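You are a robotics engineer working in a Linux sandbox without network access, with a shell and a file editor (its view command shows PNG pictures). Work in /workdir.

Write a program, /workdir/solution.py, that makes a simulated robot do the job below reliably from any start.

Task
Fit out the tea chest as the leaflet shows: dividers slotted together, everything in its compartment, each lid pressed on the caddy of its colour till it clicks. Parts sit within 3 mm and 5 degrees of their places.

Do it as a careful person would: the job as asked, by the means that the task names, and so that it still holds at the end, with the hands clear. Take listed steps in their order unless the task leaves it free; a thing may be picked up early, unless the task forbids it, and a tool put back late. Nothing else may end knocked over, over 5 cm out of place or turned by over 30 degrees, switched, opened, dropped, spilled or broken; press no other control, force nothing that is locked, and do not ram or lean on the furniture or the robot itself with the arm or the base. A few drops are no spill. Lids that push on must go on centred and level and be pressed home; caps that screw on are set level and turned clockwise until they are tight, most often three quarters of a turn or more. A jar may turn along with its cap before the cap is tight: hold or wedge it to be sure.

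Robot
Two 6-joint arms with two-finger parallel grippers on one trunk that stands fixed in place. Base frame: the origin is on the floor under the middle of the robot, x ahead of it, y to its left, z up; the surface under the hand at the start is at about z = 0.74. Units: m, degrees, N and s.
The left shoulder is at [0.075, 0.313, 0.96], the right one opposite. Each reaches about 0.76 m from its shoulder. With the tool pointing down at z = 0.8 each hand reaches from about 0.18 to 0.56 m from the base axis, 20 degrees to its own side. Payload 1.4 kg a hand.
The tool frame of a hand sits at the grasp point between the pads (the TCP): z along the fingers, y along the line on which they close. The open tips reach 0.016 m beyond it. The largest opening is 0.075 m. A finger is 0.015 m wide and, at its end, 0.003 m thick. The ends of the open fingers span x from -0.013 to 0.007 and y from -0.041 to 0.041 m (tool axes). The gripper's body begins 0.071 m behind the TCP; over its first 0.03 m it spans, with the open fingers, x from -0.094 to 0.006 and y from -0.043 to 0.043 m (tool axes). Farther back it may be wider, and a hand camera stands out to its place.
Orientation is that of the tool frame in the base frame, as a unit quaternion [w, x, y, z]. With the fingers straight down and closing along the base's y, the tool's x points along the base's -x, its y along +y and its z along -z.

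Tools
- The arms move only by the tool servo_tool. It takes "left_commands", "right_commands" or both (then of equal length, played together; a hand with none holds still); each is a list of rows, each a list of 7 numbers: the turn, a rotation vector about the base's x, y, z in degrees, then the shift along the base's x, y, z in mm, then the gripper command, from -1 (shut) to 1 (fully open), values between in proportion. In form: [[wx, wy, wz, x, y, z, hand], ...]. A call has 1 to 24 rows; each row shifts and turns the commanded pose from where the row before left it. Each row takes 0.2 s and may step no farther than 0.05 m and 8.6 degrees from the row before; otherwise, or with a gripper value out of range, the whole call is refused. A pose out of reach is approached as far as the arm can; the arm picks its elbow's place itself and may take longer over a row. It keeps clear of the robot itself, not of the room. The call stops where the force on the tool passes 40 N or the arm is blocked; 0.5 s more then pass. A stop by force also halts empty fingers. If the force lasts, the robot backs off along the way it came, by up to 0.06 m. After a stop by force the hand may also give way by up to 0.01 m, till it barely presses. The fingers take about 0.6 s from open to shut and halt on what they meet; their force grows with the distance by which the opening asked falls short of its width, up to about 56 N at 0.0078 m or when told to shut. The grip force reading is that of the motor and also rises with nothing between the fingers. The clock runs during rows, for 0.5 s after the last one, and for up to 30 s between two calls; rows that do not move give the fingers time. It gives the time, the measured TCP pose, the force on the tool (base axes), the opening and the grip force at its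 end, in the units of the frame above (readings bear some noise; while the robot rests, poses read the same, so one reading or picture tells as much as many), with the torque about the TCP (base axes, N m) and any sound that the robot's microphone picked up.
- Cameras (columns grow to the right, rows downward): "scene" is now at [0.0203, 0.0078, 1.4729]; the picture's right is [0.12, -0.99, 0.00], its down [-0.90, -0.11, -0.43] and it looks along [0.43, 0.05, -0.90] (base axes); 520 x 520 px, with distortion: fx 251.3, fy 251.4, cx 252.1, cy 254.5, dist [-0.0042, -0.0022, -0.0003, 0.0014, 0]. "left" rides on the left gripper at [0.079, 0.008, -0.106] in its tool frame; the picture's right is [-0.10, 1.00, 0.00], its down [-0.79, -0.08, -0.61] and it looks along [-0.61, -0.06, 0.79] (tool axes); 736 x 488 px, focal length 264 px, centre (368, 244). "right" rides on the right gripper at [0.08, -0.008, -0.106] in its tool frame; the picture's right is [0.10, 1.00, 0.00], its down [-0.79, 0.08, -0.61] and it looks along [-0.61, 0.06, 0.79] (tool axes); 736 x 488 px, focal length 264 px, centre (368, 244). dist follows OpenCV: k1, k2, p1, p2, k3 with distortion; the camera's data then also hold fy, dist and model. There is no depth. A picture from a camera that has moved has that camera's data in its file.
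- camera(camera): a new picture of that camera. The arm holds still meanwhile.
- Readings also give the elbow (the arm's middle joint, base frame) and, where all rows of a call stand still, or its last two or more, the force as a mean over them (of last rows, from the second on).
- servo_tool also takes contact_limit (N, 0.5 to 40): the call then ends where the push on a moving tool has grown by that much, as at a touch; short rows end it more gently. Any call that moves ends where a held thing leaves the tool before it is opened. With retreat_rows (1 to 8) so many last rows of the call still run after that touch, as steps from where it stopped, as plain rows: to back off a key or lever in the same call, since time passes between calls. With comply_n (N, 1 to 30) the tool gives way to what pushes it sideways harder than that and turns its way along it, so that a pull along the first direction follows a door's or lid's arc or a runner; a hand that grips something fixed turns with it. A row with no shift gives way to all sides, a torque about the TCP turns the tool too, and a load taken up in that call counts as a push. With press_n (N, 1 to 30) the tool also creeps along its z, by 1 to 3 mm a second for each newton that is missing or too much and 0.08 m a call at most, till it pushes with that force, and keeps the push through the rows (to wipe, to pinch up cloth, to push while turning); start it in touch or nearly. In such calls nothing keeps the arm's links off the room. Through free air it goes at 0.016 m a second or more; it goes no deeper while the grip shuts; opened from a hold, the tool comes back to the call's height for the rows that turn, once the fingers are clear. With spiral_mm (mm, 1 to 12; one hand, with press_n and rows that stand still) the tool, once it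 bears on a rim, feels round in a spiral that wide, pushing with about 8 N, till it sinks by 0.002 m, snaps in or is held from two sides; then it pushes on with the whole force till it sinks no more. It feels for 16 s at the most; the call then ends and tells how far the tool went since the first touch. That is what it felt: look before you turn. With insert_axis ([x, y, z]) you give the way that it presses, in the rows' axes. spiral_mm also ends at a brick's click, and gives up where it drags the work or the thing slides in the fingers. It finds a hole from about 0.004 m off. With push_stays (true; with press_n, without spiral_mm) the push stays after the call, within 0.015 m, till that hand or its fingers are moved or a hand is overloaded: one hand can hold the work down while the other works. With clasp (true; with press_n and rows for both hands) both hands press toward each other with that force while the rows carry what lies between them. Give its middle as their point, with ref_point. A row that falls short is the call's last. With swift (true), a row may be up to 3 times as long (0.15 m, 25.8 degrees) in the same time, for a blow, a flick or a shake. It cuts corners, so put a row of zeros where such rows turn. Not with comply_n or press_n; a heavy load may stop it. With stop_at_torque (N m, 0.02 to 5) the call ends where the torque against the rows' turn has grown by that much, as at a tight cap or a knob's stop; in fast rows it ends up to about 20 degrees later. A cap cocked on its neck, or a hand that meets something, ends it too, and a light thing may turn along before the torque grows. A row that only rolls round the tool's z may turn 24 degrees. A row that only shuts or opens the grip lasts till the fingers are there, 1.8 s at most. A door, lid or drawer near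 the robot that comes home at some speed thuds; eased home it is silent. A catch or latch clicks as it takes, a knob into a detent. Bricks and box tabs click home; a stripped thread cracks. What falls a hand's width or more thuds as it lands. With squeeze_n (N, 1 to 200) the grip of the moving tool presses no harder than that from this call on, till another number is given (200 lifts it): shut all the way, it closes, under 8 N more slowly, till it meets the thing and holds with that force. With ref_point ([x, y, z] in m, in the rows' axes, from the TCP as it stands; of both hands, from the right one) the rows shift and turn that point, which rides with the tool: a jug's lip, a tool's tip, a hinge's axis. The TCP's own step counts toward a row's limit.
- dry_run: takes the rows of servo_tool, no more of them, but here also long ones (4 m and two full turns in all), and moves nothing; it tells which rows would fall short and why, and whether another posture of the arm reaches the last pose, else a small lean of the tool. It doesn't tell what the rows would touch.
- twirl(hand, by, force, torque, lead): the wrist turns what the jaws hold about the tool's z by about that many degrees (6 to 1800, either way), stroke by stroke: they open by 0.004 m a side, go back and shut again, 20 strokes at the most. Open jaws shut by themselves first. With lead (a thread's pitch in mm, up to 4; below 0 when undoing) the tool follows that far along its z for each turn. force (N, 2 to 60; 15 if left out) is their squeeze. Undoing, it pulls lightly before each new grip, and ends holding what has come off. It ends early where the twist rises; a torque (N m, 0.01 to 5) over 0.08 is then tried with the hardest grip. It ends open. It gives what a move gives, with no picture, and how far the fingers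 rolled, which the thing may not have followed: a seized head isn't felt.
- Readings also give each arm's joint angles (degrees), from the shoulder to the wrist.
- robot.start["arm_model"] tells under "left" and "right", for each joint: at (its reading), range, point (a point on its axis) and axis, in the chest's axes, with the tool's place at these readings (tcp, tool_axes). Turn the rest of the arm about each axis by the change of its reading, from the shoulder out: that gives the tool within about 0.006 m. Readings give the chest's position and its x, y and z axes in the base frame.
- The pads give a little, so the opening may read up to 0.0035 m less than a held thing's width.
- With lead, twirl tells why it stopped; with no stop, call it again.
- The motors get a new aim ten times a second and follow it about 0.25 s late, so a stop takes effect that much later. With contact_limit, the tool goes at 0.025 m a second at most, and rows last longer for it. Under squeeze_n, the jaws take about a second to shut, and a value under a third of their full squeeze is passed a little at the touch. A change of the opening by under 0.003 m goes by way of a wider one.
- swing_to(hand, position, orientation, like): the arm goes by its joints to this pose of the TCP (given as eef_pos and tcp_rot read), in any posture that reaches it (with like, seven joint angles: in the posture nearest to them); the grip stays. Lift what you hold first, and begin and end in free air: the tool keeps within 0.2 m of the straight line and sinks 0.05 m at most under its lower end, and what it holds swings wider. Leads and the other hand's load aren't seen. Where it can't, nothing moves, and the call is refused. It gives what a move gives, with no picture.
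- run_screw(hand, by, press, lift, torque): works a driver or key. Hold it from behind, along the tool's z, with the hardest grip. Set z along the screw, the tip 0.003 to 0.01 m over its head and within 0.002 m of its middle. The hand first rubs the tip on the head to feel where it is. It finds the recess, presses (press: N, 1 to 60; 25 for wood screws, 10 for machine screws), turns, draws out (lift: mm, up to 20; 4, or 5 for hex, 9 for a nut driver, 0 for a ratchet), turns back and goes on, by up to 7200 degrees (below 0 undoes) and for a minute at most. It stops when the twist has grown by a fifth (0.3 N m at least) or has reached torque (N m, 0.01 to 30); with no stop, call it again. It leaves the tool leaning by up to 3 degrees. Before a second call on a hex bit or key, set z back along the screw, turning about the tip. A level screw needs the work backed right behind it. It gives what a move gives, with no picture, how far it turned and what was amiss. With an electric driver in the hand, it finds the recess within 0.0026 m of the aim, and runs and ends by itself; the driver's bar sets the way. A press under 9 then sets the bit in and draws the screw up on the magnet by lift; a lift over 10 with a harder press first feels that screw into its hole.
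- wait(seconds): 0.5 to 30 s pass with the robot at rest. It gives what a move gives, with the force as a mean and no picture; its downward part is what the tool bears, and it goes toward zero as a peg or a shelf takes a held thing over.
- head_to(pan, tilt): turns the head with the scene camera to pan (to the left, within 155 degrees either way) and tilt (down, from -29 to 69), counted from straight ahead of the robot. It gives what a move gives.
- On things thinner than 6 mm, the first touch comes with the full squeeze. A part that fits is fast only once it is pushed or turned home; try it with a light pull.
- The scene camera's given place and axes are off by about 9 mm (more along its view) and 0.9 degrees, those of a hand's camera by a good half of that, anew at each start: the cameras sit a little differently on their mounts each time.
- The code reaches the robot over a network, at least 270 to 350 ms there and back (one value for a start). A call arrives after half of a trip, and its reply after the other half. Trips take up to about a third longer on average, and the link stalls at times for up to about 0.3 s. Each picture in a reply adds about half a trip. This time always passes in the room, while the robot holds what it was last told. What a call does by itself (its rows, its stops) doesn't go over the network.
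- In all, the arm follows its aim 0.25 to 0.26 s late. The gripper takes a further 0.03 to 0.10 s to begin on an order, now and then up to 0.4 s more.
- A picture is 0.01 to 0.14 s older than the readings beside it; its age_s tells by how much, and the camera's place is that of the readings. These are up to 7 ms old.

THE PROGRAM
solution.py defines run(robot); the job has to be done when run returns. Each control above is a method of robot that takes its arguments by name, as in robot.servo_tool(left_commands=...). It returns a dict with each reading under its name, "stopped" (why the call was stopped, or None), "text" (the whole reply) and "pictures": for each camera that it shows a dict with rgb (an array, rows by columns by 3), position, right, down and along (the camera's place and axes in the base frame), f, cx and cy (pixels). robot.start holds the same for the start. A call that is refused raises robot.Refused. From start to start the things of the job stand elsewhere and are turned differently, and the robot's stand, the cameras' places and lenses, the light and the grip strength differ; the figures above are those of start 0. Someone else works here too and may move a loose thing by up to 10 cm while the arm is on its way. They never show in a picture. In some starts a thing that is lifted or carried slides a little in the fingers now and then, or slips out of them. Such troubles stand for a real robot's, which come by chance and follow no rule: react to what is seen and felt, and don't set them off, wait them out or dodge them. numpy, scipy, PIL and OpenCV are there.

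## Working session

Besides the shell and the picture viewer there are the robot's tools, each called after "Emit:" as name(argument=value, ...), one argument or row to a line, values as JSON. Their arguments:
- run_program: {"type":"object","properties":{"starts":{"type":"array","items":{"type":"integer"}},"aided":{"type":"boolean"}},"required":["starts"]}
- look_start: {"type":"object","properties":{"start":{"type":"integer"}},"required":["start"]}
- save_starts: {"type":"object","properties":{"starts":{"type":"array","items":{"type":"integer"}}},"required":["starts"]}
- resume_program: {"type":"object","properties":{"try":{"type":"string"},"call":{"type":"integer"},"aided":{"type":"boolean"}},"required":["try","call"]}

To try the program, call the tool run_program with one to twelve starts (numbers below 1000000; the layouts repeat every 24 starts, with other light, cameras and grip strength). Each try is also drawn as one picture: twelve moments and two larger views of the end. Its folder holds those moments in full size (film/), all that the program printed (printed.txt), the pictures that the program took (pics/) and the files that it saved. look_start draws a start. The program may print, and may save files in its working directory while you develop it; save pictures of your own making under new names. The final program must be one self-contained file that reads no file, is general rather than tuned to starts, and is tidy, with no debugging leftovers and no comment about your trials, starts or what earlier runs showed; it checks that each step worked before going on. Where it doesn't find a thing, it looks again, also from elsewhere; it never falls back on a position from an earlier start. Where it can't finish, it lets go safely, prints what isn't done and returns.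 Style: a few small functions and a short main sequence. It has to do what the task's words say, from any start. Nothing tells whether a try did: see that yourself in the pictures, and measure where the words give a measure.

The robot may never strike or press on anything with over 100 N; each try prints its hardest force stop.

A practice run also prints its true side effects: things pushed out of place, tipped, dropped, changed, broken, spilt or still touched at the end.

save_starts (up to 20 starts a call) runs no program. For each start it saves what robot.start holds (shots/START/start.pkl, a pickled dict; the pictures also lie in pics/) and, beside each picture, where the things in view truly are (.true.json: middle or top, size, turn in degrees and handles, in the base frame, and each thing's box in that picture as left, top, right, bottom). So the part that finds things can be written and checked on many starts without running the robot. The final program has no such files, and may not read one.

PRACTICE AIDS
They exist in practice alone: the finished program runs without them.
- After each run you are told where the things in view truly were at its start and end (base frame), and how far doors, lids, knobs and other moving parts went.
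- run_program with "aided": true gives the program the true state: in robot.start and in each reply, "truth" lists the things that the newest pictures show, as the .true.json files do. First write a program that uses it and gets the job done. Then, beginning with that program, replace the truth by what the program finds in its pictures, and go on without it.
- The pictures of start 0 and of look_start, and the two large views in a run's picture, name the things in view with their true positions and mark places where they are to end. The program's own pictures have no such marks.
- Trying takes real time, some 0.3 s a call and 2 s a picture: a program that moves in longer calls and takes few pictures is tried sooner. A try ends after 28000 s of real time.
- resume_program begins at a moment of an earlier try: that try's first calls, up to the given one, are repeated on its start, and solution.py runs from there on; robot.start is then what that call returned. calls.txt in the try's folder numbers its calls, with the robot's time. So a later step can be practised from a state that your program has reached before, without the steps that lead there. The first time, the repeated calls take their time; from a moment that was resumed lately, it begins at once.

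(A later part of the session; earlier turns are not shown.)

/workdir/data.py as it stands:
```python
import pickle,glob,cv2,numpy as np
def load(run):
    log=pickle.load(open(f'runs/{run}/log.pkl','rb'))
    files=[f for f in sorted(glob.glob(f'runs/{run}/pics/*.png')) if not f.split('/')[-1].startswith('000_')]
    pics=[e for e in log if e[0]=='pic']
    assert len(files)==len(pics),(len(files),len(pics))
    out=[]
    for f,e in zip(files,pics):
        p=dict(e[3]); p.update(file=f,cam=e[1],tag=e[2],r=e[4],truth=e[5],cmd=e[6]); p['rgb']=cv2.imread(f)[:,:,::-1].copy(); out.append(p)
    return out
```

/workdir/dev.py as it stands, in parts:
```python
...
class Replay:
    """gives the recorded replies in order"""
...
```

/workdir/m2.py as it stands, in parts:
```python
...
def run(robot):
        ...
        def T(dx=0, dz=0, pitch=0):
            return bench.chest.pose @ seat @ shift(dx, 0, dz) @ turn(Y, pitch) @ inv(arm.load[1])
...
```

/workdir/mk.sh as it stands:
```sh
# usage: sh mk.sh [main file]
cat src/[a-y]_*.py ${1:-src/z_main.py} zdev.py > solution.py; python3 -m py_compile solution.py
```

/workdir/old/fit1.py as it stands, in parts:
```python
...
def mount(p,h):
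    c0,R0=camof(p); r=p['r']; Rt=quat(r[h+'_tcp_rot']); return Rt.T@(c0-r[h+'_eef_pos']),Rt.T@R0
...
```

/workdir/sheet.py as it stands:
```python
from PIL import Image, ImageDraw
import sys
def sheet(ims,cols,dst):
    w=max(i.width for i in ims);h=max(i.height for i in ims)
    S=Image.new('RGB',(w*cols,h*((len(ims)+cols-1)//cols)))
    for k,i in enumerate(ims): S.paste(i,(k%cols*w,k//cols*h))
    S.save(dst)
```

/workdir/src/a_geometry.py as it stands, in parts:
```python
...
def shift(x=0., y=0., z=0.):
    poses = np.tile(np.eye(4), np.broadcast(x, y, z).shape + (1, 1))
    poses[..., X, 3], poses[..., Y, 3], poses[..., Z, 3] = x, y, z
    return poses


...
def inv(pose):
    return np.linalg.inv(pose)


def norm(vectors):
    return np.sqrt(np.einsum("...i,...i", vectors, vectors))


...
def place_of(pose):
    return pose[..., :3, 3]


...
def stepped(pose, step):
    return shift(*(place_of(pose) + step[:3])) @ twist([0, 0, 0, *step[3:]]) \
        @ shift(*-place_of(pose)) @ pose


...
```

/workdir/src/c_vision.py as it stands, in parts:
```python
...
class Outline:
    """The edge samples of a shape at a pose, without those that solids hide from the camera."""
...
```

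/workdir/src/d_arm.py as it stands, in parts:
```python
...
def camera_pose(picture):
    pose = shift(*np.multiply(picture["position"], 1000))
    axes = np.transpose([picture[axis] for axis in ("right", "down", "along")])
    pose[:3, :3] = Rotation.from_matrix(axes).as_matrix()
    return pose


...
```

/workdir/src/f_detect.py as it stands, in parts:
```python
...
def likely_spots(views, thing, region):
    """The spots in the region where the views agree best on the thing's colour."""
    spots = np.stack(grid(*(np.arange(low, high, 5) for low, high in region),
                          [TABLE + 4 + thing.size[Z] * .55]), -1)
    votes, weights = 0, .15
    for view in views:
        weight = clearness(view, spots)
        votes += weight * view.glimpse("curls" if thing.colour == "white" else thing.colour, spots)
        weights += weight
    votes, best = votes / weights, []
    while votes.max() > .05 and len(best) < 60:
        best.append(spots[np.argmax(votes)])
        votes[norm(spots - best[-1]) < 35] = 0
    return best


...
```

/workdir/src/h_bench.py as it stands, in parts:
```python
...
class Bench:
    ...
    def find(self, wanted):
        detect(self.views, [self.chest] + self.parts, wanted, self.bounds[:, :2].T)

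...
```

Emit:
run_program(
  starts=[0,2,5,6],
  aided=true,
)

```text
start 0: the program ran to its end; ended at 121 s after 55 calls; force stops 0; side effects: none; picture: runs/009_start0/film.png
truly, at the start (base frame, m): long divider middle [0.488, 0.246, 0.767], turned 0.0 degrees; short divider middle [0.408, 0.288, 0.767], turned 0.0 degrees; short divider middle [0.408, 0.338, 0.767], turned 0.0 degrees; short divider middle [0.408, 0.388, 0.767], turned 0.0 degrees; short divider middle [0.408, 0.438, 0.767], turned 0.0 degrees; green tea caddy middle [0.598, -0.463, 0.77], turned -98.0 degrees; yellow tea caddy middle [0.489, -0.365, 0.778], turned -10.0 degrees; red tea caddy middle [0.619, -0.389, 0.778], turned -2.0 degrees; blue tea caddy middle [0.776, -0.388, 0.77], turned -66.0 degrees; purple tea caddy middle [0.528, -0.239, 0.778], turned -90.0 degrees; honey jar middle [0.736, 0.432, 0.769], turned -40.0 degrees; creamer jar middle [0.404, 0.542, 0.769], turned -80.0 degrees; pink sugar carton middle [0.528, 0.323, 0.777], turned -145.0 degrees; creamer jar middle [0.704, 0.258, 0.769], turned -47.0 degrees; honey jar middle [0.585, 0.536, 0.769], turned 177.0 degrees; green caddy lid middle [0.352, -0.421, 0.753], turned -90.0 degrees
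truly, at the end (base frame, m): long divider middle [0.488, 0.246, 0.767], turned 0.0 degrees; short divider middle [0.408, 0.288, 0.767], turned 0.0 degrees; short divider middle [0.408, 0.338, 0.767], turned 0.0 degrees; short divider middle [0.408, 0.388, 0.767], turned 0.0 degrees; short divider middle [0.408, 0.438, 0.767], turned 0.0 degrees; green tea caddy middle [0.598, -0.463, 0.77], turned -98.0 degrees; yellow tea caddy middle [0.489, -0.365, 0.778], turned -10.0 degrees; red tea caddy middle [0.619, -0.389, 0.778], turned -2.0 degrees; blue tea caddy middle [0.776, -0.388, 0.77], turned -66.0 degrees; purple tea caddy middle [0.528, -0.239, 0.778], turned -90.0 degrees; honey jar middle [0.736, 0.432, 0.769], turned -40.0 degrees; creamer jar middle [0.404, 0.542, 0.769], turned -80.0 degrees; pink sugar carton middle [0.528, 0.323, 0.777], turned -145.0 degrees; creamer jar middle [0.704, 0.258, 0.769], turned -47.0 degrees; honey jar middle [0.585, 0.536, 0.769], turned 177.0 degrees; green caddy lid middle [0.352, -0.421, 0.753], turned -90.0 degrees
alues = cv2.remap(image, where, None, cv2.INTER_LINEAR, borderValue=(outside,) * 4)
cv2.error: OpenCV(4.12.0) /io/opencv/modules/imgproc/src/imgwarp.cpp:1713: error: (-215:Assertion failed) dst.cols < SHRT_MAX && dst.rows < SHRT_MAX && src.cols < SHRT_MAX && src.rows < SHRT_MAX in function 'remap'

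start 2: the program ran to its end; ended at 127 s after 54 calls; force stops 0; side effects: none; picture: runs/009_start2/film.png
truly, at the start (base frame, m): long divider middle [0.488, 0.096, 0.767], turned 0.0 degrees; short divider middle [0.408, 0.138, 0.767], turned 0.0 degrees; short divider middle [0.408, 0.188, 0.767], turned 0.0 degrees; short divider middle [0.408, 0.238, 0.767], turned 0.0 degrees; short divider middle [0.408, 0.288, 0.767], turned 0.0 degrees; green tea caddy middle [0.813, -0.375, 0.77], turned 15.0 degrees; yellow tea caddy middle [0.34, -0.569, 0.776], turned 164.0 degrees; red tea caddy middle [0.596, -0.628, 0.77], turned 170.0 degrees; blue tea caddy middle [0.6, -0.347, 0.778], turned -90.0 degrees; purple tea caddy middle [0.675, -0.549, 0.77], turned -159.0 degrees; honey jar middle [0.507, 0.347, 0.769], turned -115.0 degrees; creamer jar middle [0.613, 0.313, 0.777], turned -157.0 degrees; pink sugar carton middle [0.531, 0.198, 0.777], turned 65.0 degrees; creamer jar middle [0.415, 0.415, 0.769], turned 89.0 degrees; honey jar middle [0.707, 0.327, 0.769], turned -56.0 degrees; green caddy lid middle [0.315, -0.37, 0.753], turned 169.0 degrees
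truly, at the end (base frame, m): long divider middle [0.488, 0.096, 0.767], turned 0.0 degrees; short divider middle [0.408, 0.138, 0.767], turned 0.0 degrees; short divider middle [0.408, 0.188, 0.767], turned 0.0 degrees; short divider middle [0.408, 0.238, 0.767], turned 0.0 degrees; short divider middle [0.408, 0.288, 0.767], turned 0.0 degrees; green tea caddy middle [0.813, -0.375, 0.77], turned 15.0 degrees; yellow tea caddy middle [0.34, -0.569, 0.776], turned 164.0 degrees; red tea caddy middle [0.596, -0.628, 0.77], turned 170.0 degrees; blue tea caddy middle [0.6, -0.347, 0.778], turned -90.0 degrees; purple tea caddy middle [0.675, -0.549, 0.77], turned -159.0 degrees; honey jar middle [0.507, 0.347, 0.769], turned -115.0 degrees; creamer jar middle [0.613, 0.313, 0.777], turned -157.0 degrees; pink sugar carton middle [0.531, 0.198, 0.777], turned 65.0 degrees; creamer jar middle [0.415, 0.415, 0.769], turned 89.0 degrees; honey jar middle [0.707, 0.327, 0.769], turned -56.0 degrees; green caddy lid middle [0.315, -0.37, 0.753], turned 169.0 degrees
alues = cv2.remap(image, where, None, cv2.INTER_LINEAR, borderValue=(outside,) * 4)
cv2.error: OpenCV(4.12.0) /io/opencv/modules/imgproc/src/imgwarp.cpp:1713: error: (-215:Assertion failed) dst.cols < SHRT_MAX && dst.rows < SHRT_MAX && src.cols < SHRT_MAX && src.rows < SHRT_MAX in function 'remap'

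start 5: the program ran to its end; ended at 124 s after 56 calls; force stops 0; side effects: none; picture: runs/009_start5/film.png
truly, at the start (base frame, m): long divider middle [0.488, 0.346, 0.767], turned 0.0 degrees; short divider middle [0.408, 0.388, 0.767], turned 0.0 degrees; short divider middle [0.408, 0.438, 0.767], turned 0.0 degrees; short divider middle [0.408, 0.488, 0.767], turned 0.0 degrees; short divider middle [0.408, 0.538, 0.767], turned 0.0 degrees; green tea caddy middle [0.597, -0.282, 0.778], turned 75.0 degrees; yellow tea caddy middle [0.617, -0.388, 0.77], turned -6.0 degrees; red tea caddy middle [0.724, -0.317, 0.77], turned -52.0 degrees; blue tea caddy middle [0.787, -0.172, 0.77], turned -126.0 degrees; purple tea caddy middle [0.368, 0.172, 0.77], turned 99.0 degrees; honey jar middle [0.51, 0.491, 0.777], turned -24.0 degrees; creamer jar middle [0.625, 0.489, 0.777], turned -67.0 degrees; pink sugar carton middle [0.641, 0.623, 0.769], turned 132.0 degrees; creamer jar middle [0.489, 0.627, 0.769], turned -9.0 degrees; honey jar middle [0.562, 0.629, 0.761], turned -1.0 degrees; green caddy lid middle [0.476, -0.301, 0.756], turned -33.0 degrees
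truly, at the end (base frame, m): long divider middle [0.488, 0.346, 0.767], turned 0.0 degrees; short divider middle [0.408, 0.388, 0.767], turned 0.0 degrees; short divider middle [0.408, 0.438, 0.767], turned 0.0 degrees; short divider middle [0.408, 0.488, 0.767], turned 0.0 degrees; short divider middle [0.408, 0.538, 0.767], turned 0.0 degrees; green tea caddy middle [0.597, -0.282, 0.778], turned 75.0 degrees; yellow tea caddy middle [0.617, -0.388, 0.77], turned -6.0 degrees; red tea caddy middle [0.724, -0.317, 0.77], turned -52.0 degrees; blue tea caddy middle [0.787, -0.172, 0.77], turned -126.0 degrees; purple tea caddy middle [0.368, 0.172, 0.77], turned 99.0 degrees; honey jar middle [0.51, 0.491, 0.777], turned -24.0 degrees; creamer jar middle [0.625, 0.489, 0.777], turned -67.0 degrees; pink sugar carton middle [0.641, 0.623, 0.769], turned 132.0 degrees; creamer jar middle [0.489, 0.627, 0.769], turned -9.0 degrees; honey jar middle [0.562, 0.629, 0.761], turned -1.0 degrees; green caddy lid middle [0.476, -0.301, 0.756], turned -33.0 degrees
alues = cv2.remap(image, where, None, cv2.INTER_LINEAR, borderValue=(outside,) * 4)
cv2.error: OpenCV(4.12.0) /io/opencv/modules/imgproc/src/imgwarp.cpp:1713: error: (-215:Assertion failed) dst.cols < SHRT_MAX && dst.rows < SHRT_MAX && src.cols < SHRT_MAX && src.rows < SHRT_MAX in function 'remap'

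start 6: the program ran to its end; ended at 125 s after 55 calls; force stops 0; side effects: none; picture: runs/009_start6/film.png
truly, at the start (base frame, m): long divider middle [0.538, 0.096, 0.767], turned 0.0 degrees; short divider middle [0.458, 0.138, 0.767], turned 0.0 degrees; short divider middle [0.458, 0.188, 0.767], turned 0.0 degrees; short divider middle [0.458, 0.238, 0.767], turned 0.0 degrees; short divider middle [0.458, 0.288, 0.767], turned 0.0 degrees; green tea caddy middle [0.716, -0.484, 0.774], turned 179.0 degrees; yellow tea caddy middle [0.53, -0.651, 0.77], turned -79.0 degrees; red tea caddy middle [0.592, -0.543, 0.778], turned 87.0 degrees; blue tea caddy middle [0.339, -0.231, 0.77], turned -133.0 degrees; purple tea caddy middle [0.578, -0.389, 0.778], turned -90.0 degrees; honey jar middle [0.465, 0.367, 0.769], turned 119.0 degrees; creamer jar middle [0.714, 0.287, 0.773], turned -143.0 degrees; pink sugar carton middle [0.559, 0.339, 0.774], turned -173.0 degrees; creamer jar middle [0.767, 0.178, 0.769], turned 64.0 degrees; honey jar middle [0.721, 0.392, 0.769], turned 0.0 degrees; green caddy lid middle [0.498, -0.517, 0.756], turned 180.0 degrees
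truly, at the end (base frame, m): long divider middle [0.538, 0.096, 0.767], turned 0.0 degrees; short divider middle [0.458, 0.138, 0.767], turned 0.0 degrees; short divider middle [0.458, 0.188, 0.767], turned 0.0 degrees; short divider middle [0.458, 0.238, 0.767], turned 0.0 degrees; short divider middle [0.458, 0.288, 0.767], turned 0.0 degrees; green tea caddy middle [0.716, -0.484, 0.774], turned 179.0 degrees; yellow tea caddy middle [0.53, -0.651, 0.77], turned -79.0 degrees; red tea caddy middle [0.592, -0.543, 0.778], turned 87.0 degrees; blue tea caddy middle [0.339, -0.231, 0.77], turned -133.0 degrees; purple tea caddy middle [0.578, -0.389, 0.778], turned -90.0 degrees; honey jar middle [0.465, 0.367, 0.769], turned 119.0 degrees; creamer jar middle [0.714, 0.287, 0.773], turned -143.0 degrees; pink sugar carton middle [0.559, 0.339, 0.774], turned -173.0 degrees; creamer jar middle [0.767, 0.178, 0.769], turned 64.0 degrees; honey jar middle [0.721, 0.392, 0.769], turned 0.0 degrees; green caddy lid middle [0.498, -0.517, 0.756], turned 180.0 degrees
alues = cv2.remap(image, where, None, cv2.INTER_LINEAR, borderValue=(outside,) * 4)
cv2.error: OpenCV(4.12.0) /io/opencv/modules/imgproc/src/imgwarp.cpp:1713: error: (-215:Assertion failed) dst.cols < SHRT_MAX && dst.rows < SHRT_MAX && src.cols < SHRT_MAX && src.rows < SHRT_MAX in function 'remap'
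```

```bash
cd /workdir; grep bounds -A1 runs/009_start*/out.txt; grep move runs/009_start0/out.txt | head -14 | cut -c1-170; python3 - <<'E'
p='src/f_detect.py'; s=open(p).read()
s=s.replace("np.arange(low, high, 5) for low, high in region","np.linspace(low, high, int(min((high - low) / 5, 180))) for low, high in region")
open(p,'w').write(s)
p='src/h_bench.py'; s=open(p).read()
s=s.replace("wanted, self.bounds[:, :2].T)","wanted, np.minimum(self.bounds[:, :2], 860).T)")
open(p,'w').write(s)
E
cat > mock.py <<'E'
from dev import *
class Mock:
    """ideal arms; blank pictures"""
    class Refused(Exception): pass
    def __init__(s,start,last=None):
        s.start=start; s.r={k:v for k,v in (last or start).items() if k!='pictures'}; s.r['stopped']=None; s.r['text']=''; s.calls=s.pics=s.rows=0; s.width=lambda name:4
        s.mount={n:inv(s.pose(n,start))@camera_pose(start['pictures'][n]) for n in('left','right')}
    def pose(s,n,r=None):
        r=r or s.r; w,x,y,z=r[n+'_tcp_rot']; p=shift(*np.multiply(r[n+'_eef_pos'],1000)); p[:3,:3]=Rotation.from_quat([x,y,z,w]).as_matrix(); return p
    def servo_tool(s,**kw):
        s.calls+=1
        for n in('left','right'):
            rows=kw.get(n+'_commands')
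            if rows is None: continue
            assert 1<=len(rows)<=24; p=s.pose(n); s.rows+=len(rows)
            for r in rows:
                r=np.array(r); assert norm(r[:3])<=8.6 and norm(r[3:6])<=50 and abs(r[6])<=1,r
                p=stepped(p,np.r_[r[3:6],r[:3]])
            x,y,z,w=Rotation.from_matrix(p[:3,:3]).as_quat(); s.r=dict(s.r); s.r[n+'_tcp_rot']=[w,x,y,z]; s.r[n+'_eef_pos']=list(place_of(p)/1000); s.r[n+'_grip_width']=((r[6]+1)*37.5 or s.width(n))/1000
        return s.r
    def camera(s,camera):
        s.pics+=1; p=dict(s.start['pictures'][camera])
        if camera!='scene': T=s.pose(camera)@s.mount[camera]; p.update(position=place_of(T)/1000,right=T[:3,0],down=T[:3,1],along=T[:3,2])
        return dict(s.r,pictures={camera:p})
class FakeFit:
    def __init__(s,view,edges_of,start,pivot,spread,solids=()):
        Outline(view,edges_of,start,solids); s.pose=start; s.offset=np.zeros(6); s.spread=np.full(6,.1); s.shown=s.support=s.tint=s.quality=1.
class Switch:
    def __init__(s,run): s.r=Replay(run); s.start=s.r.start; s.Refused=s.r.Refused
    def __getattr__(s,name):
        def call(**kw):
            import dev
            try: return getattr(s.r,name)(**kw)
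            except End: s.r=Mock(s.start,s.r.last); dev.Fit=FakeFit; print('== mock'); return getattr(s.r,name)(**kw)
        return call
if __name__=='__main__':
    import dev; exec(open(sys.argv[1]).read(),dev.__dict__); dev.run(Switch(sys.argv[2]))
E
timeout 300 python3 mock.py m2.py 009_start0 2>&1 | grep -v "move\|examine\|calib\|survey\|fingers" | tail -40 | cut -c1-170
```

```text
runs/009_start0/out.txt:[55 p25 t120] bounds [[-230. -602.    0.]
runs/009_start0/out.txt- [ 486.  602. 1000.]]
--
runs/009_start0/out.txt:    detect(self.views, [self.chest] + self.parts, wanted, self.bounds[:, :2].T)
runs/009_start0/out.txt-    ~~~~~~^^^^^^^^^^^^^^^^^^^^^^^^^^^^^^^^^^^^^^^^^^^^^^^^^^^^^^^^^^^^^^^^^^^^^
--
runs/009_start2/out.txt:[54 p24 t126] bounds [[-234. -602.    0.]
runs/009_start2/out.txt- [ 486.  590. 1000.]]
--
runs/009_start2/out.txt:    detect(self.views, [self.chest] + self.parts, wanted, self.bounds[:, :2].T)
runs/009_start2/out.txt-    ~~~~~~^^^^^^^^^^^^^^^^^^^^^^^^^^^^^^^^^^^^^^^^^^^^^^^^^^^^^^^^^^^^^^^^^^^^^
--
runs/009_start5/out.txt:[56 p25 t123] bounds [[-234. -598.    0.]
runs/009_start5/out.txt- [ 482.  602. 1000.]]
--
runs/009_start5/out.txt:    detect(self.views, [self.chest] + self.parts, wanted, self.bounds[:, :2].T)
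runs/009_start5/out.txt-    ~~~~~~^^^^^^^^^^^^^^^^^^^^^^^^^^^^^^^^^^^^^^^^^^^^^^^^^^^^^^^^^^^^^^^^^^^^^
--
runs/009_start6/out.txt:[55 p25 t124] bounds [[-234. -602.    0.]
runs/009_start6/out.txt- [ 482.  594. 1000.]]
--
runs/009_start6/out.txt:    detect(self.views, [self.chest] + self.parts, wanted, self.bounds[:, :2].T)
runs/009_start6/out.txt-    ~~~~~~^^^^^^^^^^^^^^^^^^^^^^^^^^^^^^^^^^^^^^^^^^^^^^^^^^^^^^^^^^^^^^^^^^^^^
[1 p0 t2]   move left 8 miss [-1.01  0.29 -0.36 -0.39 -0.05 -0.27] [-0.49 -0.22  0.21  0.02 -0.53 -0.67] F [0.8 1.5 0.3]
[2 p0 t4]   move right 6 miss [-0.37  1.19  2.34  0.16  0.4   0.13] [ 0.26  0.39 -0.79  0.83 -0.08  0.15] F [ 1.3 -0.7  1.6]
[4 p1 t10]   move left 19 miss [-1.32 -0.04 -0.75 -0.02 -0.24  0.46] [0.2  0.01 0.2  0.17 0.3  0.81] F [-0.4  1.5 -0.2]
[6 p2 t14]   move left 7 miss [ 0.49 -0.72 -0.61  0.35  0.26  0.05] [ 0.07  0.57 -0.63  0.55  0.11  0.1 ] F [ 0.9 -1.9  0.4]
[8 p3 t18]   move left 7 miss [ 0.56 -0.88  0.91 -0.31  0.08 -0.13] [-0.09  0.03 -0.27  0.23 -0.38  0.09] F [ 1.5 -1.8 -0.4]
[10 p4 t21]   move left 6 miss [ 1.6   1.24 -1.23  0.14 -0.15  0.05] [-0.14  0.32 -0.08 -0.35  0.08 -0.16] F [-2.1 -0.7 -0.6]
[12 p5 t25]   move left 6 miss [-1.77  0.05  2.35 -0.07  0.19 -0.25] [-0.   -0.33 -0.02  0.51 -0.2  -0.19] F [-3.4  1.  -0.5]
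[14 p6 t28]   move left 8 miss [ 2.87 -2.37 -1.45  0.07 -0.06  0.16] [ 0.03  0.95 -1.09  0.21  0.15  0.15] F [1.1 0.  0. ]
[16 p7 t34]   move left 16 miss [-4.81  1.52 -2.49  0.04  0.06  0.12] [-0.66 -1.04  1.19 -0.09 -0.06 -0.53] F [ 0.6 -0.5 -0.5]
[17 p7 t38]   move right 15 miss [-1.49 -3.63 -1.71 -0.46 -0.11 -0.09] [ 0.03 -0.32  0.86 -0.27  0.36 -0.09] F [-0.3 -1.4  0.7]
[19 p8 t42]   move right 7 miss [ 1.38  0.24 -0.15  0.47 -0.32 -0.41] [-0.17 -0.16  0.31 -0.62 -0.21  0.3 ] F [-2.5 -1.7 -2.1]
[21 p9 t47]   move right 11 miss [-0.9   2.59 -0.57 -0.52  0.09 -0.13] [ 0.61 -0.09  0.1   0.05  0.88  0.19] F [2.5 0.  0.1]
[23 p10 t52]   move right 10 miss [ 0.46 -2.74 -0.91 -0.02  0.63 -0.05] [-0.91  0.21 -0.24  0.63 -0.83 -0.36] F [2.  0.6 1.3]
[25 p11 t57]   move right 15 miss [ 0.68  2.22 -0.07  1.05  0.03  0.21] [-0.1   0.27  0.02 -0.57 -1.06  0.01] F [-10.5  -0.5  -0.5]
  chest right [0. 0. 0. 0. 0. 0.] q 1.00 shown 1.00 [0.1 0.1 0.1 0.1 0.1 0.1]
plan wood short divider left 0.88 15.00
  sight wood short divider [0. 0. 0. 0. 0. 0.] q 1.00 shown 1.00 [0.1 0.1 0.1 0.1 0.1 0.1]
  sight wood short divider [0. 0. 0. 0. 0. 0.] q 1.00 shown 1.00 [0.1 0.1 0.1 0.1 0.1 0.1]
gripped wood short divider 4.00 [ 0.98  1.55  1.52  0.41  0.26 -0.01]
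  chest left [0. 0. 0. 0. 0. 0.] q 1.00 shown 1.00 [0.1 0.1 0.1 0.1 0.1 0.1]
watch [ -64.06 -300.19   96.76] -46.83
  chest left [0. 0. 0. 0. 0. 0.] q 1.00 shown 1.00 [0.1 0.1 0.1 0.1 0.1 0.1]
  load wood short divider by left [0. 0. 0. 0. 0. 0.] q 1.00 shown 1.00 [0.1 0.1 0.1 0.1 0.1 0.1]
own   [-1.01 -2.45 53.76 -0.45 -0.19  0.13]
  chest right [0. 0. 0. 0. 0. 0.] q 1.00 shown 1.00 [0.1 0.1 0.1 0.1 0.1 0.1]
other [-1.01 -2.45 53.76 -0.45 -0.19  0.13] 1.00 [0.1 0.1 0.1 0.1 0.1 0.1]
  chest left [0. 0. 0. 0. 0. 0.] q 1.00 shown 1.00 [0.1 0.1 0.1 0.1 0.1 0.1]
  load wood short divider by left [0. 0. 0. 0. 0. 0.] q 1.00 shown 1.00 [0.1 0.1 0.1 0.1 0.1 0.1]
own   [-0.11 -2.36 49.81 -0.09  2.6   0.14]
  chest right [0. 0. 0. 0. 0. 0.] q 1.00 shown 1.00 [0.1 0.1 0.1 0.1 0.1 0.1]
other [-0.11 -2.36 49.81 -0.09  2.6   0.14] 1.00 [0.1 0.1 0.1 0.1 0.1 0.1]
  lean left miss [-0.67  2.37 -6.56  0.11  0.89 -0.15] [-0.3   0.8  -0.08  0.04 -0.47 -0.39] F [ 1.7 -0.4  1.5] [0.03, 0.01, 0.0]
  chest left [0. 0. 0. 0. 0. 0.] q 1.00 shown 1.00 [0.1 0.1 0.1 0.1 0.1 0.1]
  load wood short divider by left [0. 0. 0. 0. 0. 0.] q 1.00 shown 1.00 [0.1 0.1 0.1 0.1 0.1 0.1]
own   [-2.83  2.37 29.52  0.11  4.38 -0.14]
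  chest right [0. 0. 0. 0. 0. 0.] q 1.00 shown 1.00 [0.1 0.1 0.1 0.1 0.1 0.1]
other [-2.83  2.37 29.52  0.11  4.38 -0.14] 1.00 [0.1 0.1 0.1 0.1 0.1 0.1]
  lean left miss [-0.73  2.39 -3.93  0.1   0.89 -0.15] [-0.3   0.84 -0.75  0.68 -0.47 -0.38] F [ 1.7 -0.4  1.5] [0.03, 0.01, 0.0]
  lean left miss [-0.  0.  0. -0. -0.  0.] [-0. -0.  0. -0.  0.  0.] F [ 1.7 -0.4  1.5] [0.03, 0.01, 0.0]
  chest left [0. 0. 0. 0. 0. 0.] q 1.00 shown 1.00 [0.1 0.1 0.1 0.1 0.1 0.1]
  load wood short divider by left [0. 0. 0. 0. 0. 0.] q 1.00 shown 1.00 [0.1 0.1 0.1 0.1 0.1 0.1]
own   [ 1.5   0.01 30.   -0.    1.74  0.  ]
  chest right [0. 0. 0. 0. 0. 0.] q 1.00 shown 1.00 [0.1 0.1 0.1 0.1 0.1 0.1]
other [ 1.5   0.01 30.   -0.    1.74  0.  ] 1.00 [0.1 0.1 0.1 0.1 0.1 0.1]
  lean left miss [-0.05  0.04  0.01 -0.01  0.    0.01] [-0.   -0.03  0.05 -0.03 -0.01  0.01] F [ 1.7 -0.4  1.5] [0.03, 0.01, 0.0]
  lean left miss [-1.87  1.36 -6.55  0.42  0.62  0.01] [-0.    0.77 -0.01  0.01 -0.    0.01] F [ 1.7 -0.4  1.5] [0.03, 0.01, 0.0]
  chest left [0. 0. 0. 0. 0. 0.] q 1.00 shown 1.00 [0.1 0.1 0.1 0.1 0.1 0.1]
  load wood short divider by left [0. 0. 0. 0. 0. 0.] q 1.00 shown 1.00 [0.1 0.1 0.1 0.1 0.1 0.1]
own   [-2.31  1.65 -9.87  0.42  0.62  0.01]
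  chest right [0. 0. 0. 0. 0. 0.] q 1.00 shown 1.00 [0.1 0.1 0.1 0.1 0.1 0.1]
other [-2.31  1.65 -9.87  0.42  0.62  0.01] 1.00 [0.1 0.1 0.1 0.1 0.1 0.1]
  lean left miss [ 1.45  2.11  2.64 -0.02  0.05  0.08] [-0.3  -0.04 -0.52  0.56 -0.09 -0.21] F [ 1.7 -0.4  1.5] [0.03, 0.01, 0.0]
  chest left [0. 0. 0. 0. 0. 0.] q 1.00 shown 1.00 [0.1 0.1 0.1 0.1 0.1 0.1]
  chest right [0. 0. 0. 0. 0. 0.] q 1.00 shown 1.00 [0.1 0.1 0.1 0.1 0.1 0.1]
```

```bash
cd /workdir; sed -i "s/dev.Fit=FakeFit; print/dev.Fit=FakeFit; dev.FRICTION[:]=0; print/" mock.py; sh mk.sh m2.py
```

```text
(no output)
```

Emit:
run_program(
  starts=[0,2,5,6],
  aided=true,
)

```text
start 0: the program ran to its end; ended at 353 s after 178 calls; force stops 0; side effects: none; picture: runs/010_start0/film.png
truly, at the start (base frame, m): long divider middle [0.488, 0.246, 0.767], turned 0.0 degrees; short divider middle [0.408, 0.288, 0.767], turned 0.0 degrees; short divider middle [0.408, 0.338, 0.767], turned 0.0 degrees; short divider middle [0.408, 0.388, 0.767], turned 0.0 degrees; short divider middle [0.408, 0.438, 0.767], turned 0.0 degrees; green tea caddy middle [0.598, -0.463, 0.77], turned -98.0 degrees; yellow tea caddy middle [0.489, -0.365, 0.778], turned -10.0 degrees; red tea caddy middle [0.619, -0.389, 0.778], turned -2.0 degrees; blue tea caddy middle [0.776, -0.388, 0.77], turned -66.0 degrees; purple tea caddy middle [0.528, -0.239, 0.778], turned -90.0 degrees; honey jar middle [0.736, 0.432, 0.769], turned -40.0 degrees; creamer jar middle [0.404, 0.542, 0.769], turned -80.0 degrees; pink sugar carton middle [0.528, 0.323, 0.777], turned -145.0 degrees; creamer jar middle [0.704, 0.258, 0.769], turned -47.0 degrees; honey jar middle [0.585, 0.536, 0.769], turned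 177.0 degrees; green caddy lid middle [0.352, -0.421, 0.753], turned -90.0 degrees
truly, at the end (base frame, m): long divider middle [0.523, 0.026, 0.767], turned -89.0 degrees; short divider middle [0.408, 0.288, 0.767], turned 0.0 degrees; short divider middle [0.524, -0.057, 0.767], turned 1.0 degrees; short divider middle [0.523, -0.002, 0.767], turned 1.0 degrees; short divider middle [0.408, 0.438, 0.767], turned 0.0 degrees; green tea caddy middle [0.598, -0.463, 0.77], turned -98.0 degrees; yellow tea caddy middle [0.489, -0.365, 0.778], turned -10.0 degrees; red tea caddy middle [0.619, -0.389, 0.778], turned -2.0 degrees; blue tea caddy middle [0.776, -0.388, 0.77], turned -66.0 degrees; purple tea caddy middle [0.528, -0.239, 0.778], turned -90.0 degrees; honey jar middle [0.736, 0.432, 0.769], turned -40.0 degrees; pink sugar carton middle [0.528, 0.323, 0.777], turned -145.0 degrees; creamer jar middle [0.704, 0.258, 0.769], turned -47.0 degrees; honey jar middle [0.585, 0.536, 0.769], turned 177.0 degrees; green caddy lid middle [0.352, -0.421, 0.753], turned -90.0 degrees; yellow caddy lid middle [0.315, -0.185, 0.753], turned -131.0 degrees

start 2: the program ran to its end; ended at 377 s after 181 calls; force stops 0; side effects: none; picture: runs/010_start2/film.png
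truly, at the start (base frame, m): long divider middle [0.488, 0.096, 0.767], turned 0.0 degrees; short divider middle [0.408, 0.138, 0.767], turned 0.0 degrees; short divider middle [0.408, 0.188, 0.767], turned 0.0 degrees; short divider middle [0.408, 0.238, 0.767], turned 0.0 degrees; short divider middle [0.408, 0.288, 0.767], turned 0.0 degrees; green tea caddy middle [0.813, -0.375, 0.77], turned 15.0 degrees; yellow tea caddy middle [0.34, -0.569, 0.776], turned 164.0 degrees; red tea caddy middle [0.596, -0.628, 0.77], turned 170.0 degrees; blue tea caddy middle [0.6, -0.347, 0.778], turned -90.0 degrees; purple tea caddy middle [0.675, -0.549, 0.77], turned -159.0 degrees; honey jar middle [0.507, 0.347, 0.769], turned -115.0 degrees; creamer jar middle [0.613, 0.313, 0.777], turned -157.0 degrees; pink sugar carton middle [0.531, 0.198, 0.777], turned 65.0 degrees; creamer jar middle [0.415, 0.415, 0.769], turned 89.0 degrees; honey jar middle [0.707, 0.327, 0.769], turned -56.0 degrees; green caddy lid middle [0.315, -0.37, 0.753], turned 169.0 degrees
truly, at the end (base frame, m): long divider middle [0.547, -0.108, 0.77], turned 93.0 degrees; short divider middle [0.551, -0.214, 0.77], turned 0.0 degrees; short divider middle [0.539, -0.144, 0.786], turned 5.0 degrees; short divider middle [0.408, 0.238, 0.767], turned 0.0 degrees; short divider middle [0.408, 0.288, 0.767], turned 0.0 degrees; green tea caddy middle [0.813, -0.375, 0.77], turned 15.0 degrees; yellow tea caddy middle [0.34, -0.569, 0.776], turned 164.0 degrees; red tea caddy middle [0.596, -0.628, 0.77], turned 170.0 degrees; blue tea caddy middle [0.6, -0.347, 0.778], turned -90.0 degrees; purple tea caddy middle [0.675, -0.549, 0.77], turned -159.0 degrees; honey jar middle [0.507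, 0.347, 0.769], turned -115.0 degrees; creamer jar middle [0.613, 0.313, 0.777], turned -157.0 degrees; pink sugar carton middle [0.531, 0.198, 0.777], turned 65.0 degrees; creamer jar middle [0.415, 0.415, 0.769], turned 89.0 degrees; honey jar middle [0.707, 0.327, 0.769], turned -56.0 degrees; green caddy lid middle [0.315, -0.37, 0.753], turned 169.0 degrees

start 5: the program ran to its end; ended at 215 s after 97 calls; force stops 0; side effects: none; picture: runs/010_start5/film.png
truly, at the start (base frame, m): long divider middle [0.488, 0.346, 0.767], turned 0.0 degrees; short divider middle [0.408, 0.388, 0.767], turned 0.0 degrees; short divider middle [0.408, 0.438, 0.767], turned 0.0 degrees; short divider middle [0.408, 0.488, 0.767], turned 0.0 degrees; short divider middle [0.408, 0.538, 0.767], turned 0.0 degrees; green tea caddy middle [0.597, -0.282, 0.778], turned 75.0 degrees; yellow tea caddy middle [0.617, -0.388, 0.77], turned -6.0 degrees; red tea caddy middle [0.724, -0.317, 0.77], turned -52.0 degrees; blue tea caddy middle [0.787, -0.172, 0.77], turned -126.0 degrees; purple tea caddy middle [0.368, 0.172, 0.77], turned 99.0 degrees; honey jar middle [0.51, 0.491, 0.777], turned -24.0 degrees; creamer jar middle [0.625, 0.489, 0.777], turned -67.0 degrees; pink sugar carton middle [0.641, 0.623, 0.769], turned 132.0 degrees; creamer jar middle [0.489, 0.627, 0.769], turned -9.0 degrees; honey jar middle [0.562, 0.629, 0.761], turned -1.0 degrees; green caddy lid middle [0.476, -0.301, 0.756], turned -33.0 degrees
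truly, at the end (base frame, m): long divider middle [0.512, 0.129, 0.786], turned -90.0 degrees; short divider middle [0.408, 0.388, 0.767], turned 0.0 degrees; short divider middle [0.408, 0.438, 0.767], turned 0.0 degrees; short divider middle [0.408, 0.488, 0.767], turned 0.0 degrees; green tea caddy middle [0.597, -0.282, 0.778], turned 75.0 degrees; yellow tea caddy middle [0.617, -0.388, 0.77], turned -6.0 degrees; red tea caddy middle [0.724, -0.317, 0.77], turned -52.0 degrees; blue tea caddy middle [0.787, -0.172, 0.77], turned -126.0 degrees; purple tea caddy middle [0.368, 0.172, 0.77], turned 99.0 degrees; honey jar middle [0.51, 0.491, 0.777], turned -24.0 degrees; creamer jar middle [0.625, 0.489, 0.777], turned -67.0 degrees; pink sugar carton middle [0.641, 0.623, 0.769], turned 132.0 degrees; green caddy lid middle [0.476, -0.301, 0.756], turned -33.0 degrees; yellow caddy lid middle [0.366, -0.294, 0.756], turned 96.0 degrees; red caddy lid middle [0.335, 0.096, 0.748], turned -70.0 degrees; blue caddy lid middle [0.331, -0.009, 0.748], turned -16.0 degrees
(Z, np.arange(0, 360, 90 if thing.size[X] == thing.size[Y] else 180))
           ~~~~~^~~~~~~~~~~~~~~~~~~~~~~~~~~~~~~~~~~~~~~~~~~~~~~~~~~~~~~~~~~~~~~~~~~~~~~~~~~
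ValueError: matmul: Input operand 0 does not have enough dimensions (has 0, gufunc core with signature (n?,k),(k,m?)->(n?,m?) requires 1)

start 6: the program ran to its end; ended at 231 s after 98 calls; force stops 0; side effects: none; picture: runs/010_start6/film.png
truly, at the start (base frame, m): long divider middle [0.538, 0.096, 0.767], turned 0.0 degrees; short divider middle [0.458, 0.138, 0.767], turned 0.0 degrees; short divider middle [0.458, 0.188, 0.767], turned 0.0 degrees; short divider middle [0.458, 0.238, 0.767], turned 0.0 degrees; short divider middle [0.458, 0.288, 0.767], turned 0.0 degrees; green tea caddy middle [0.716, -0.484, 0.774], turned 179.0 degrees; yellow tea caddy middle [0.53, -0.651, 0.77], turned -79.0 degrees; red tea caddy middle [0.592, -0.543, 0.778], turned 87.0 degrees; blue tea caddy middle [0.339, -0.231, 0.77], turned -133.0 degrees; purple tea caddy middle [0.578, -0.389, 0.778], turned -90.0 degrees; honey jar middle [0.465, 0.367, 0.769], turned 119.0 degrees; creamer jar middle [0.714, 0.287, 0.773], turned -143.0 degrees; pink sugar carton middle [0.559, 0.339, 0.774], turned -173.0 degrees; creamer jar middle [0.767, 0.178, 0.769], turned 64.0 degrees; honey jar middle [0.721, 0.392, 0.769], turned 0.0 degrees; green caddy lid middle [0.498, -0.517, 0.756], turned 180.0 degrees
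truly, at the end (base frame, m): long divider middle [0.566, -0.108, 0.786], turned 90.0 degrees; short divider middle [0.458, 0.138, 0.767], turned 0.0 degrees; short divider middle [0.458, 0.188, 0.767], turned 0.0 degrees; short divider middle [0.458, 0.238, 0.767], turned 0.0 degrees; short divider middle [0.458, 0.288, 0.767], turned 0.0 degrees; green tea caddy middle [0.716, -0.484, 0.774], turned 179.0 degrees; yellow tea caddy middle [0.53, -0.651, 0.77], turned -79.0 degrees; red tea caddy middle [0.592, -0.543, 0.778], turned 87.0 degrees; blue tea caddy middle [0.339, -0.231, 0.77], turned -133.0 degrees; purple tea caddy middle [0.578, -0.389, 0.778], turned -90.0 degrees; honey jar middle [0.465, 0.367, 0.769], turned 119.0 degrees; creamer jar middle [0.714, 0.287, 0.773], turned -143.0 degrees; pink sugar carton middle [0.559, 0.339, 0.774], turned -173.0 degrees; creamer jar middle [0.767, 0.178, 0.769], turned 64.0 degrees; honey jar middle [0.721, 0.392, 0.769], turned 0.0 degrees; green caddy lid middle [0.498, -0.517, 0.756], turned 180.0 degrees
(Z, np.arange(0, 360, 90 if thing.size[X] == thing.size[Y] else 180))
           ~~~~~^~~~~~~~~~~~~~~~~~~~~~~~~~~~~~~~~~~~~~~~~~~~~~~~~~~~~~~~~~~~~~~~~~~~~~~~~~~
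ValueError: matmul: Input operand 0 does not have enough dimensions (has 0, gufunc core with signature (n?,k),(k,m?)->(n?,m?) requires 1)
```

```bash
cd /workdir; sed -n '/plan/,$p' runs/010_start0/out.txt | head -64 | cut -c1-180 | sed 's/  */ /g'
```

```text
[55 p25 t120] plan wood long divider left 0.61 5.00
[56 p25 t153] move left 10 miss [ 1.33 -1.99 -0.32 -0.1 -0.33 0.43] [ 0.23 0.02 0.03 -0.42 -0. 0.66] F [-1.8 -0.3 0.6]
[57 p26 t153] sight wood long divider [ 0.19 2.52 -0.75 -1.57 0.76 0.04] q 0.86 shown 0.98 [1.22 0.13 3.63 0.22 0.55 0.05]
[58 p26 t155] move left 4 miss [-2.44 1.63 -0.35 -0.05 0.57 0.01] [-0.27 0.02 0.12 0.43 -0.15 -0.25] F [-0.1 1. 0.3]
[59 p27 t155] sight wood long divider [-0.39 -0.75 -0. -0.72 0.12 0. ] q 0.94 shown 0.76 [0.86 0.09 1.88 0.19 0.46 0.05]
[60 p27 t158] move left 4 miss [ 0.53 -0.01 -0.43 0.05 0.15 -0.29] [ 0.03 0.27 -0.31 0.2 0.01 -0.26] F [ 2.5 -0.6 0.1]
[61 p27 t159] gripped wood long divider 3.10 [ 0.23 0.7 -0.52 0.17 0.15 -0.28]
[62 p27 t161] move left 5 miss [ 0.26 1.38 0.41 -0.11 -0.35 0.11] [-0.27 -0.33 0.37 -0.41 -0.07 -0.15] F [ 0.2 -0.5 -1.2]
[63 p27 t166] move left 20 miss [-1.48 -0.15 -1.86 0.15 -0.05 0.12] [ 0.13 -0.32 1.04 -0.73 0.16 0.25] F [ 0. -0.4 0.7]
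[64 p28 t166] chest left [ 2.44 0.07 0.13 -0.18 0.18 -0.11] q 1.00 shown 0.62 [0.17 0.07 0.22 0.1 0.23 0.07]
[64 p28 t166] watch [-177.12 -167.12 177.63] -1.42
[65 p28 t172] move right 14 miss [-0.23 0.64 -2.86 0.09 -0.46 0.02] [ 0.15 -0.24 1.06 -1.27 0.16 0.1 ] F [-5. -3.3 -1.5]
[66 p29 t172] chest left [ 0.09 0.01 0.22 -0.2 0.17 0.01] q 1.00 shown 0.62 [0.17 0.07 0.21 0.1 0.23 0.07]
[66 p29 t172] load wood long divider by left [-0.92 -0.04 0.69 -0.01 0.22 -0. ] q 0.90 shown 0.23 [0.73 0.21 1.71 0.29 0.68 0.38]
[66 p29 t172] own [-0.39 2.62 51.46 -0.13 -0.57 0.21]
[67 p30 t172] chest right [-3.43 0.61 -0.25 -0.11 -0.09 0.12] q 0.92 shown 0.78 [0.13 0.1 0.26 0.09 0.11 0.06]
[67 p30 t172] other [ 1.37 1.84 51.62 -0.29 -1.42 0.38] 0.85 [0.25 0.68 0.6 0.36 0.22 0.25]
[68 p30 t175] move left 3 miss [-0.17 1.12 -0.23 0.15 0.29 0.1 ] [-0.1 0.28 -0.46 0.5 0.04 -0. ] F [-1.5 -0.3 0.2]
[69 p30 t177] move left 1 miss [ 0.3 -1.49 -1.31 -0.24 0.01 -0.28] [ 0.08 0.19 -0.09 -0.16 -0.24 -0.2 ] F [ 1.7 -0.2 -1.3]
[70 p30 t178] move left 1 miss [ 0.22 1.91 1.83 0.16 -0.04 0.04] [-0.16 -0.2 -0.03 0.27 0.16 -0.13] F [12. -4.4 0. ]
[71 p30 t179] move left 1 miss [-1.09 -0.98 -0.89 -0.09 0.03 -0.04] [ 0.12 -0.17 0.52 -0.36 -0.09 0.09] F [-6.3 3.3 0.4]
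[72 p31 t179] chest left [-0.71 -0.71 0.03 -0.22 0.16 -0.05] q 1.00 shown 0.61 [0.16 0.07 0.19 0.09 0.19 0.07]
[72 p31 t179] load wood long divider by left [-0.69 -0.26 0.66 0.08 -1.21 -0.06] q 0.97 shown 0.23 [0.71 0.21 1.7 0.26 0.58 0.38]
[72 p31 t179] own [-2.32 -0.58 46.62 0.08 2.71 0.01]
[73 p32 t179] chest right [-2.63 1.18 -0.17 -0.14 -0.07 0.14] q 0.94 shown 0.79 [0.13 0.1 0.27 0.1 0.1 0.06]
[73 p32 t179] other [-0.93 -1.02 44.59 -0.22 1.53 0.03] 0.85 [0.29 0.7 0.59 0.37 0.21 0.24]
[74 p32 t182] move left 1 miss [ 2.08 0.12 1.68 -0.16 -0.4 0.18] [-0.11 -0.05 -0.31 -0.09 -0.01 0.07] F [-3.3 0.8 -0.7]
[75 p32 t183] move left 1 miss [-3.14 0.63 -2.93 0.3 0.72 -0.06] [0.07 0.19 0.33 0.26 0.02 0.01] F [ 1.1 -0.4 -1.1]
[76 p32 t184] move left 1 miss [ 5.82 -1.71 5.33 -0.56 -1.14 -0.18] [-0.1 -0.06 -1.14 -0.05 -0.12 -0.26] F [-8.2 2.4 -1.9]
[77 p32 t186] move left 2 miss [-3.15 0.53 -1.79 0.54 0.49 0.11] [ 0.19 -0.01 0.48 0.16 0.34 0.29] F [ 1. -0.4 0.2]
[78 p32 t188] lean left miss [-0.06 -0.3 -1.72 -0.1 0.32 -0.04] [-0.03 0.45 -0.46 0.28 -0.2 -0.06] F [-1.6 -1. 0.3] [0.03, 0.03, 0.02]
[79 p33 t188] chest left [ 1.2 2.12 0.07 -0.21 0.17 0.23] q 0.99 shown 0.61 [0.15 0.07 0.18 0.08 0.18 0.07]
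[79 p33 t188] load wood long divider by left [-0.68 -0.29 0.41 0.02 -0.81 -0.05] q 0.96 shown 0.18 [1.06 0.21 1.77 0.29 2.21 0.38]
[79 p33 t188] own [-4.33 0.59 36.25 0.36 2.4 -0.23]
[80 p34 t188] chest right [-3.74 -0.9 -0.4 -0.06 0.02 -0.05] q 0.92 shown 0.90 [0.13 0.09 0.18 0.07 0.09 0.05]
[80 p34 t188] other [-3.46 1.13 35.87 0.5 1.75 -0.46] 0.85 [0.28 0.7 0.63 0.36 0.23 0.25]
[81 p34 t190] lean left miss [-0.52 -1.48 -2.52 -0.1 0.17 -0.11] [ 0.13 0.31 -0.01 -0.18 -0.16 0.03] F [ 4. -1.5 0.2] [0.04, 0.0, 0.0]
[82 p34 t192] lean left miss [-0.51 -2.24 -0.58 -0.73 0.42 -0.12] [-0.02 0.27 -0.46 0.33 -0.84 -0.11] F [-3.2 1.9 0.1] [0.0, 0.04, 0.01]
[83 p35 t192] chest left [ 0.15 -0.62 0.02 -0.12 0.12 -0.16] q 0.99 shown 0.60 [0.15 0.07 0.18 0.08 0.17 0.07]
[83 p35 t192] load wood long divider by left [-0.44 -0.08 0.49 -0.13 -1.09 0. ] q 0.91 shown 0.17 [1.12 0.21 1.76 0.32 2.31 0.38]
[83 p35 t192] own [-0.65 -0.53 32.58 0.3 2.57 0.06]
[84 p36 t192] chest right [-3.69 -0.33 -0.45 -0.05 0.04 0.07] q 0.93 shown 0.89 [0.13 0.09 0.17 0.07 0.09 0.05]
[84 p36 t192] other [ 0.14 0.26 31.71 0.39 1.83 -0.29] 0.85 [0.39 0.77 0.7 0.37 0.25 0.27]
[85 p36 t195] lean left miss [-1.87 -1.66 0.33 -0.33 0.39 -0.03] [ 0.1 -0.07 0.01 0.29 -0.45 0.09] F [-3.5 1.8 0.1] [-0.05, 0.02, -0.06]
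[86 p36 t198] lean left miss [-0.91 0.21 2.98 -0.33 0.56 0.12] [-0.17 -0.01 -0.72 1.14 -0.51 -0.03] F [-7.7 1.8 4. ] [0.07, 0.15, -0.02]
[87 p37 t198] chest left [-0.22 0.49 0.07 -0.19 0.08 0.03] q 0.99 shown 0.59 [0.13 0.06 0.15 0.07 0.14 0.07]
[87 p37 t198] load wood long divider by left [ 0.14 0.06 0.13 0. -0.22 0.01] q 0.29 shown 0.03 [1.33 0.26 1.82 0.4 2.5 0.39]
[87 p37 t198] own [-0.72 0.21 0.88 0.62 0.24 -0.11]
[88 p38 t198] chest right [-3.39 -0.88 -0.47 -0.07 0.04 0.03] q 0.94 shown 0.87 [0.13 0.09 0.17 0.08 0.09 0.05]
[88 p38 t198] other [ 0.04 -0.41 0.33 0.39 0.04 0.05] 0.88 [0.55 0.97 1.15 0.39 0.44 0.35]
[90 p38 t204] lean left miss [ 2.66 -2.43 1.41 -0.57 -0.09 -0.07] [-0.02 0.65 -1.61 0.67 -0.5 -0.08] F [-1.8 1.1 -1.2] [-0.01, -0.07, -0.01]
[91 p39 t204] chest left [-0.61 -0.96 0.36 -0.16 0.19 -0.11] q 0.99 shown 0.63 [0.14 0.07 0.22 0.1 0.18 0.05]
[92 p40 t204] chest right [-2.89 0.06 -0.17 -0.09 0.07 0.11] q 0.89 shown 0.97 [0.12 0.08 0.15 0.06 0.08 0.05]
[93 p40 t209] move right 14 miss [-0.59 -1.98 3.03 -0.13 0.05 0.22] [-0.52 0.13 -0.78 0.69 0.04 -0.75] F [ 0.6 -0.1 2.1]
[94 p40 t213] move left 16 miss [ 0.19 0.19 -0.25 0.16 -0.18 0.02] [ 0.08 -0.15 0.16 -0.21 0.16 0.06] F [1.7 0.5 0.8]
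[94 p40 t213] plan wood short divider left 1.61 25.00
[95 p40 t217] move left 10 miss [ 1.74 -0.55 0.82 -0.09 0.04 0.28] [ 0.13 0.25 -0.52 0.29 0.08 0.41] F [-0.4 -1.2 0.7]
[96 p41 t217] sight wood short divider [-0.92 0.3 3.41 0.53 -0.37 0.71] q 0.98 shown 1.00 [1.03 0.05 1.45 0.18 0.9 0.07]
[97 p41 t219] move left 4 miss [-1.09 -0.46 -0.88 -0.16 0.09 -0.33] [-0.06 0.01 0.22 -0.1 -0.29 -0.3 ] F [-0.4 -0.5 1.9]
[98 p42 t219] sight wood short divider [-0.45 -0.42 0.22 0.27 -0.42 -0.11] q 0.97 shown 1.00 [0.97 0.09 0.96 0.25 0.64 0.07]
[99 p42 t222] move left 4 miss [-1.04 0.07 0.8 0.2 -0.06 0.15] [ 0.09 -0.37 0.29 -0.01 0.27 0.14] F [-0.2 1.1 0.6]
[100 p42 t223] move left 1 miss [ 2.65 0.15 0.47 -0.03 -0.3 -0.36] [-0.04 0.21 -0.38 -0.12 -0.23 -0.34] F [-7.3 -0.5 0.8]
[101 p42 t224] move left 1 miss [-3.4 0.39 0.16 0.14 0.63 0.37] [ 0. -0.29 0.15 0.74 0.36 0.25] F [ 0.7 -0.2 -0.7]
[102 p42 t225] move left 1 miss [ 4.21 0.03 0.99 -0.07 -0.88 -0.13] [-0.02 0.09 -0.16 -0.8 -0.24 -0.06] F [-2. -0.2 0.7]
```

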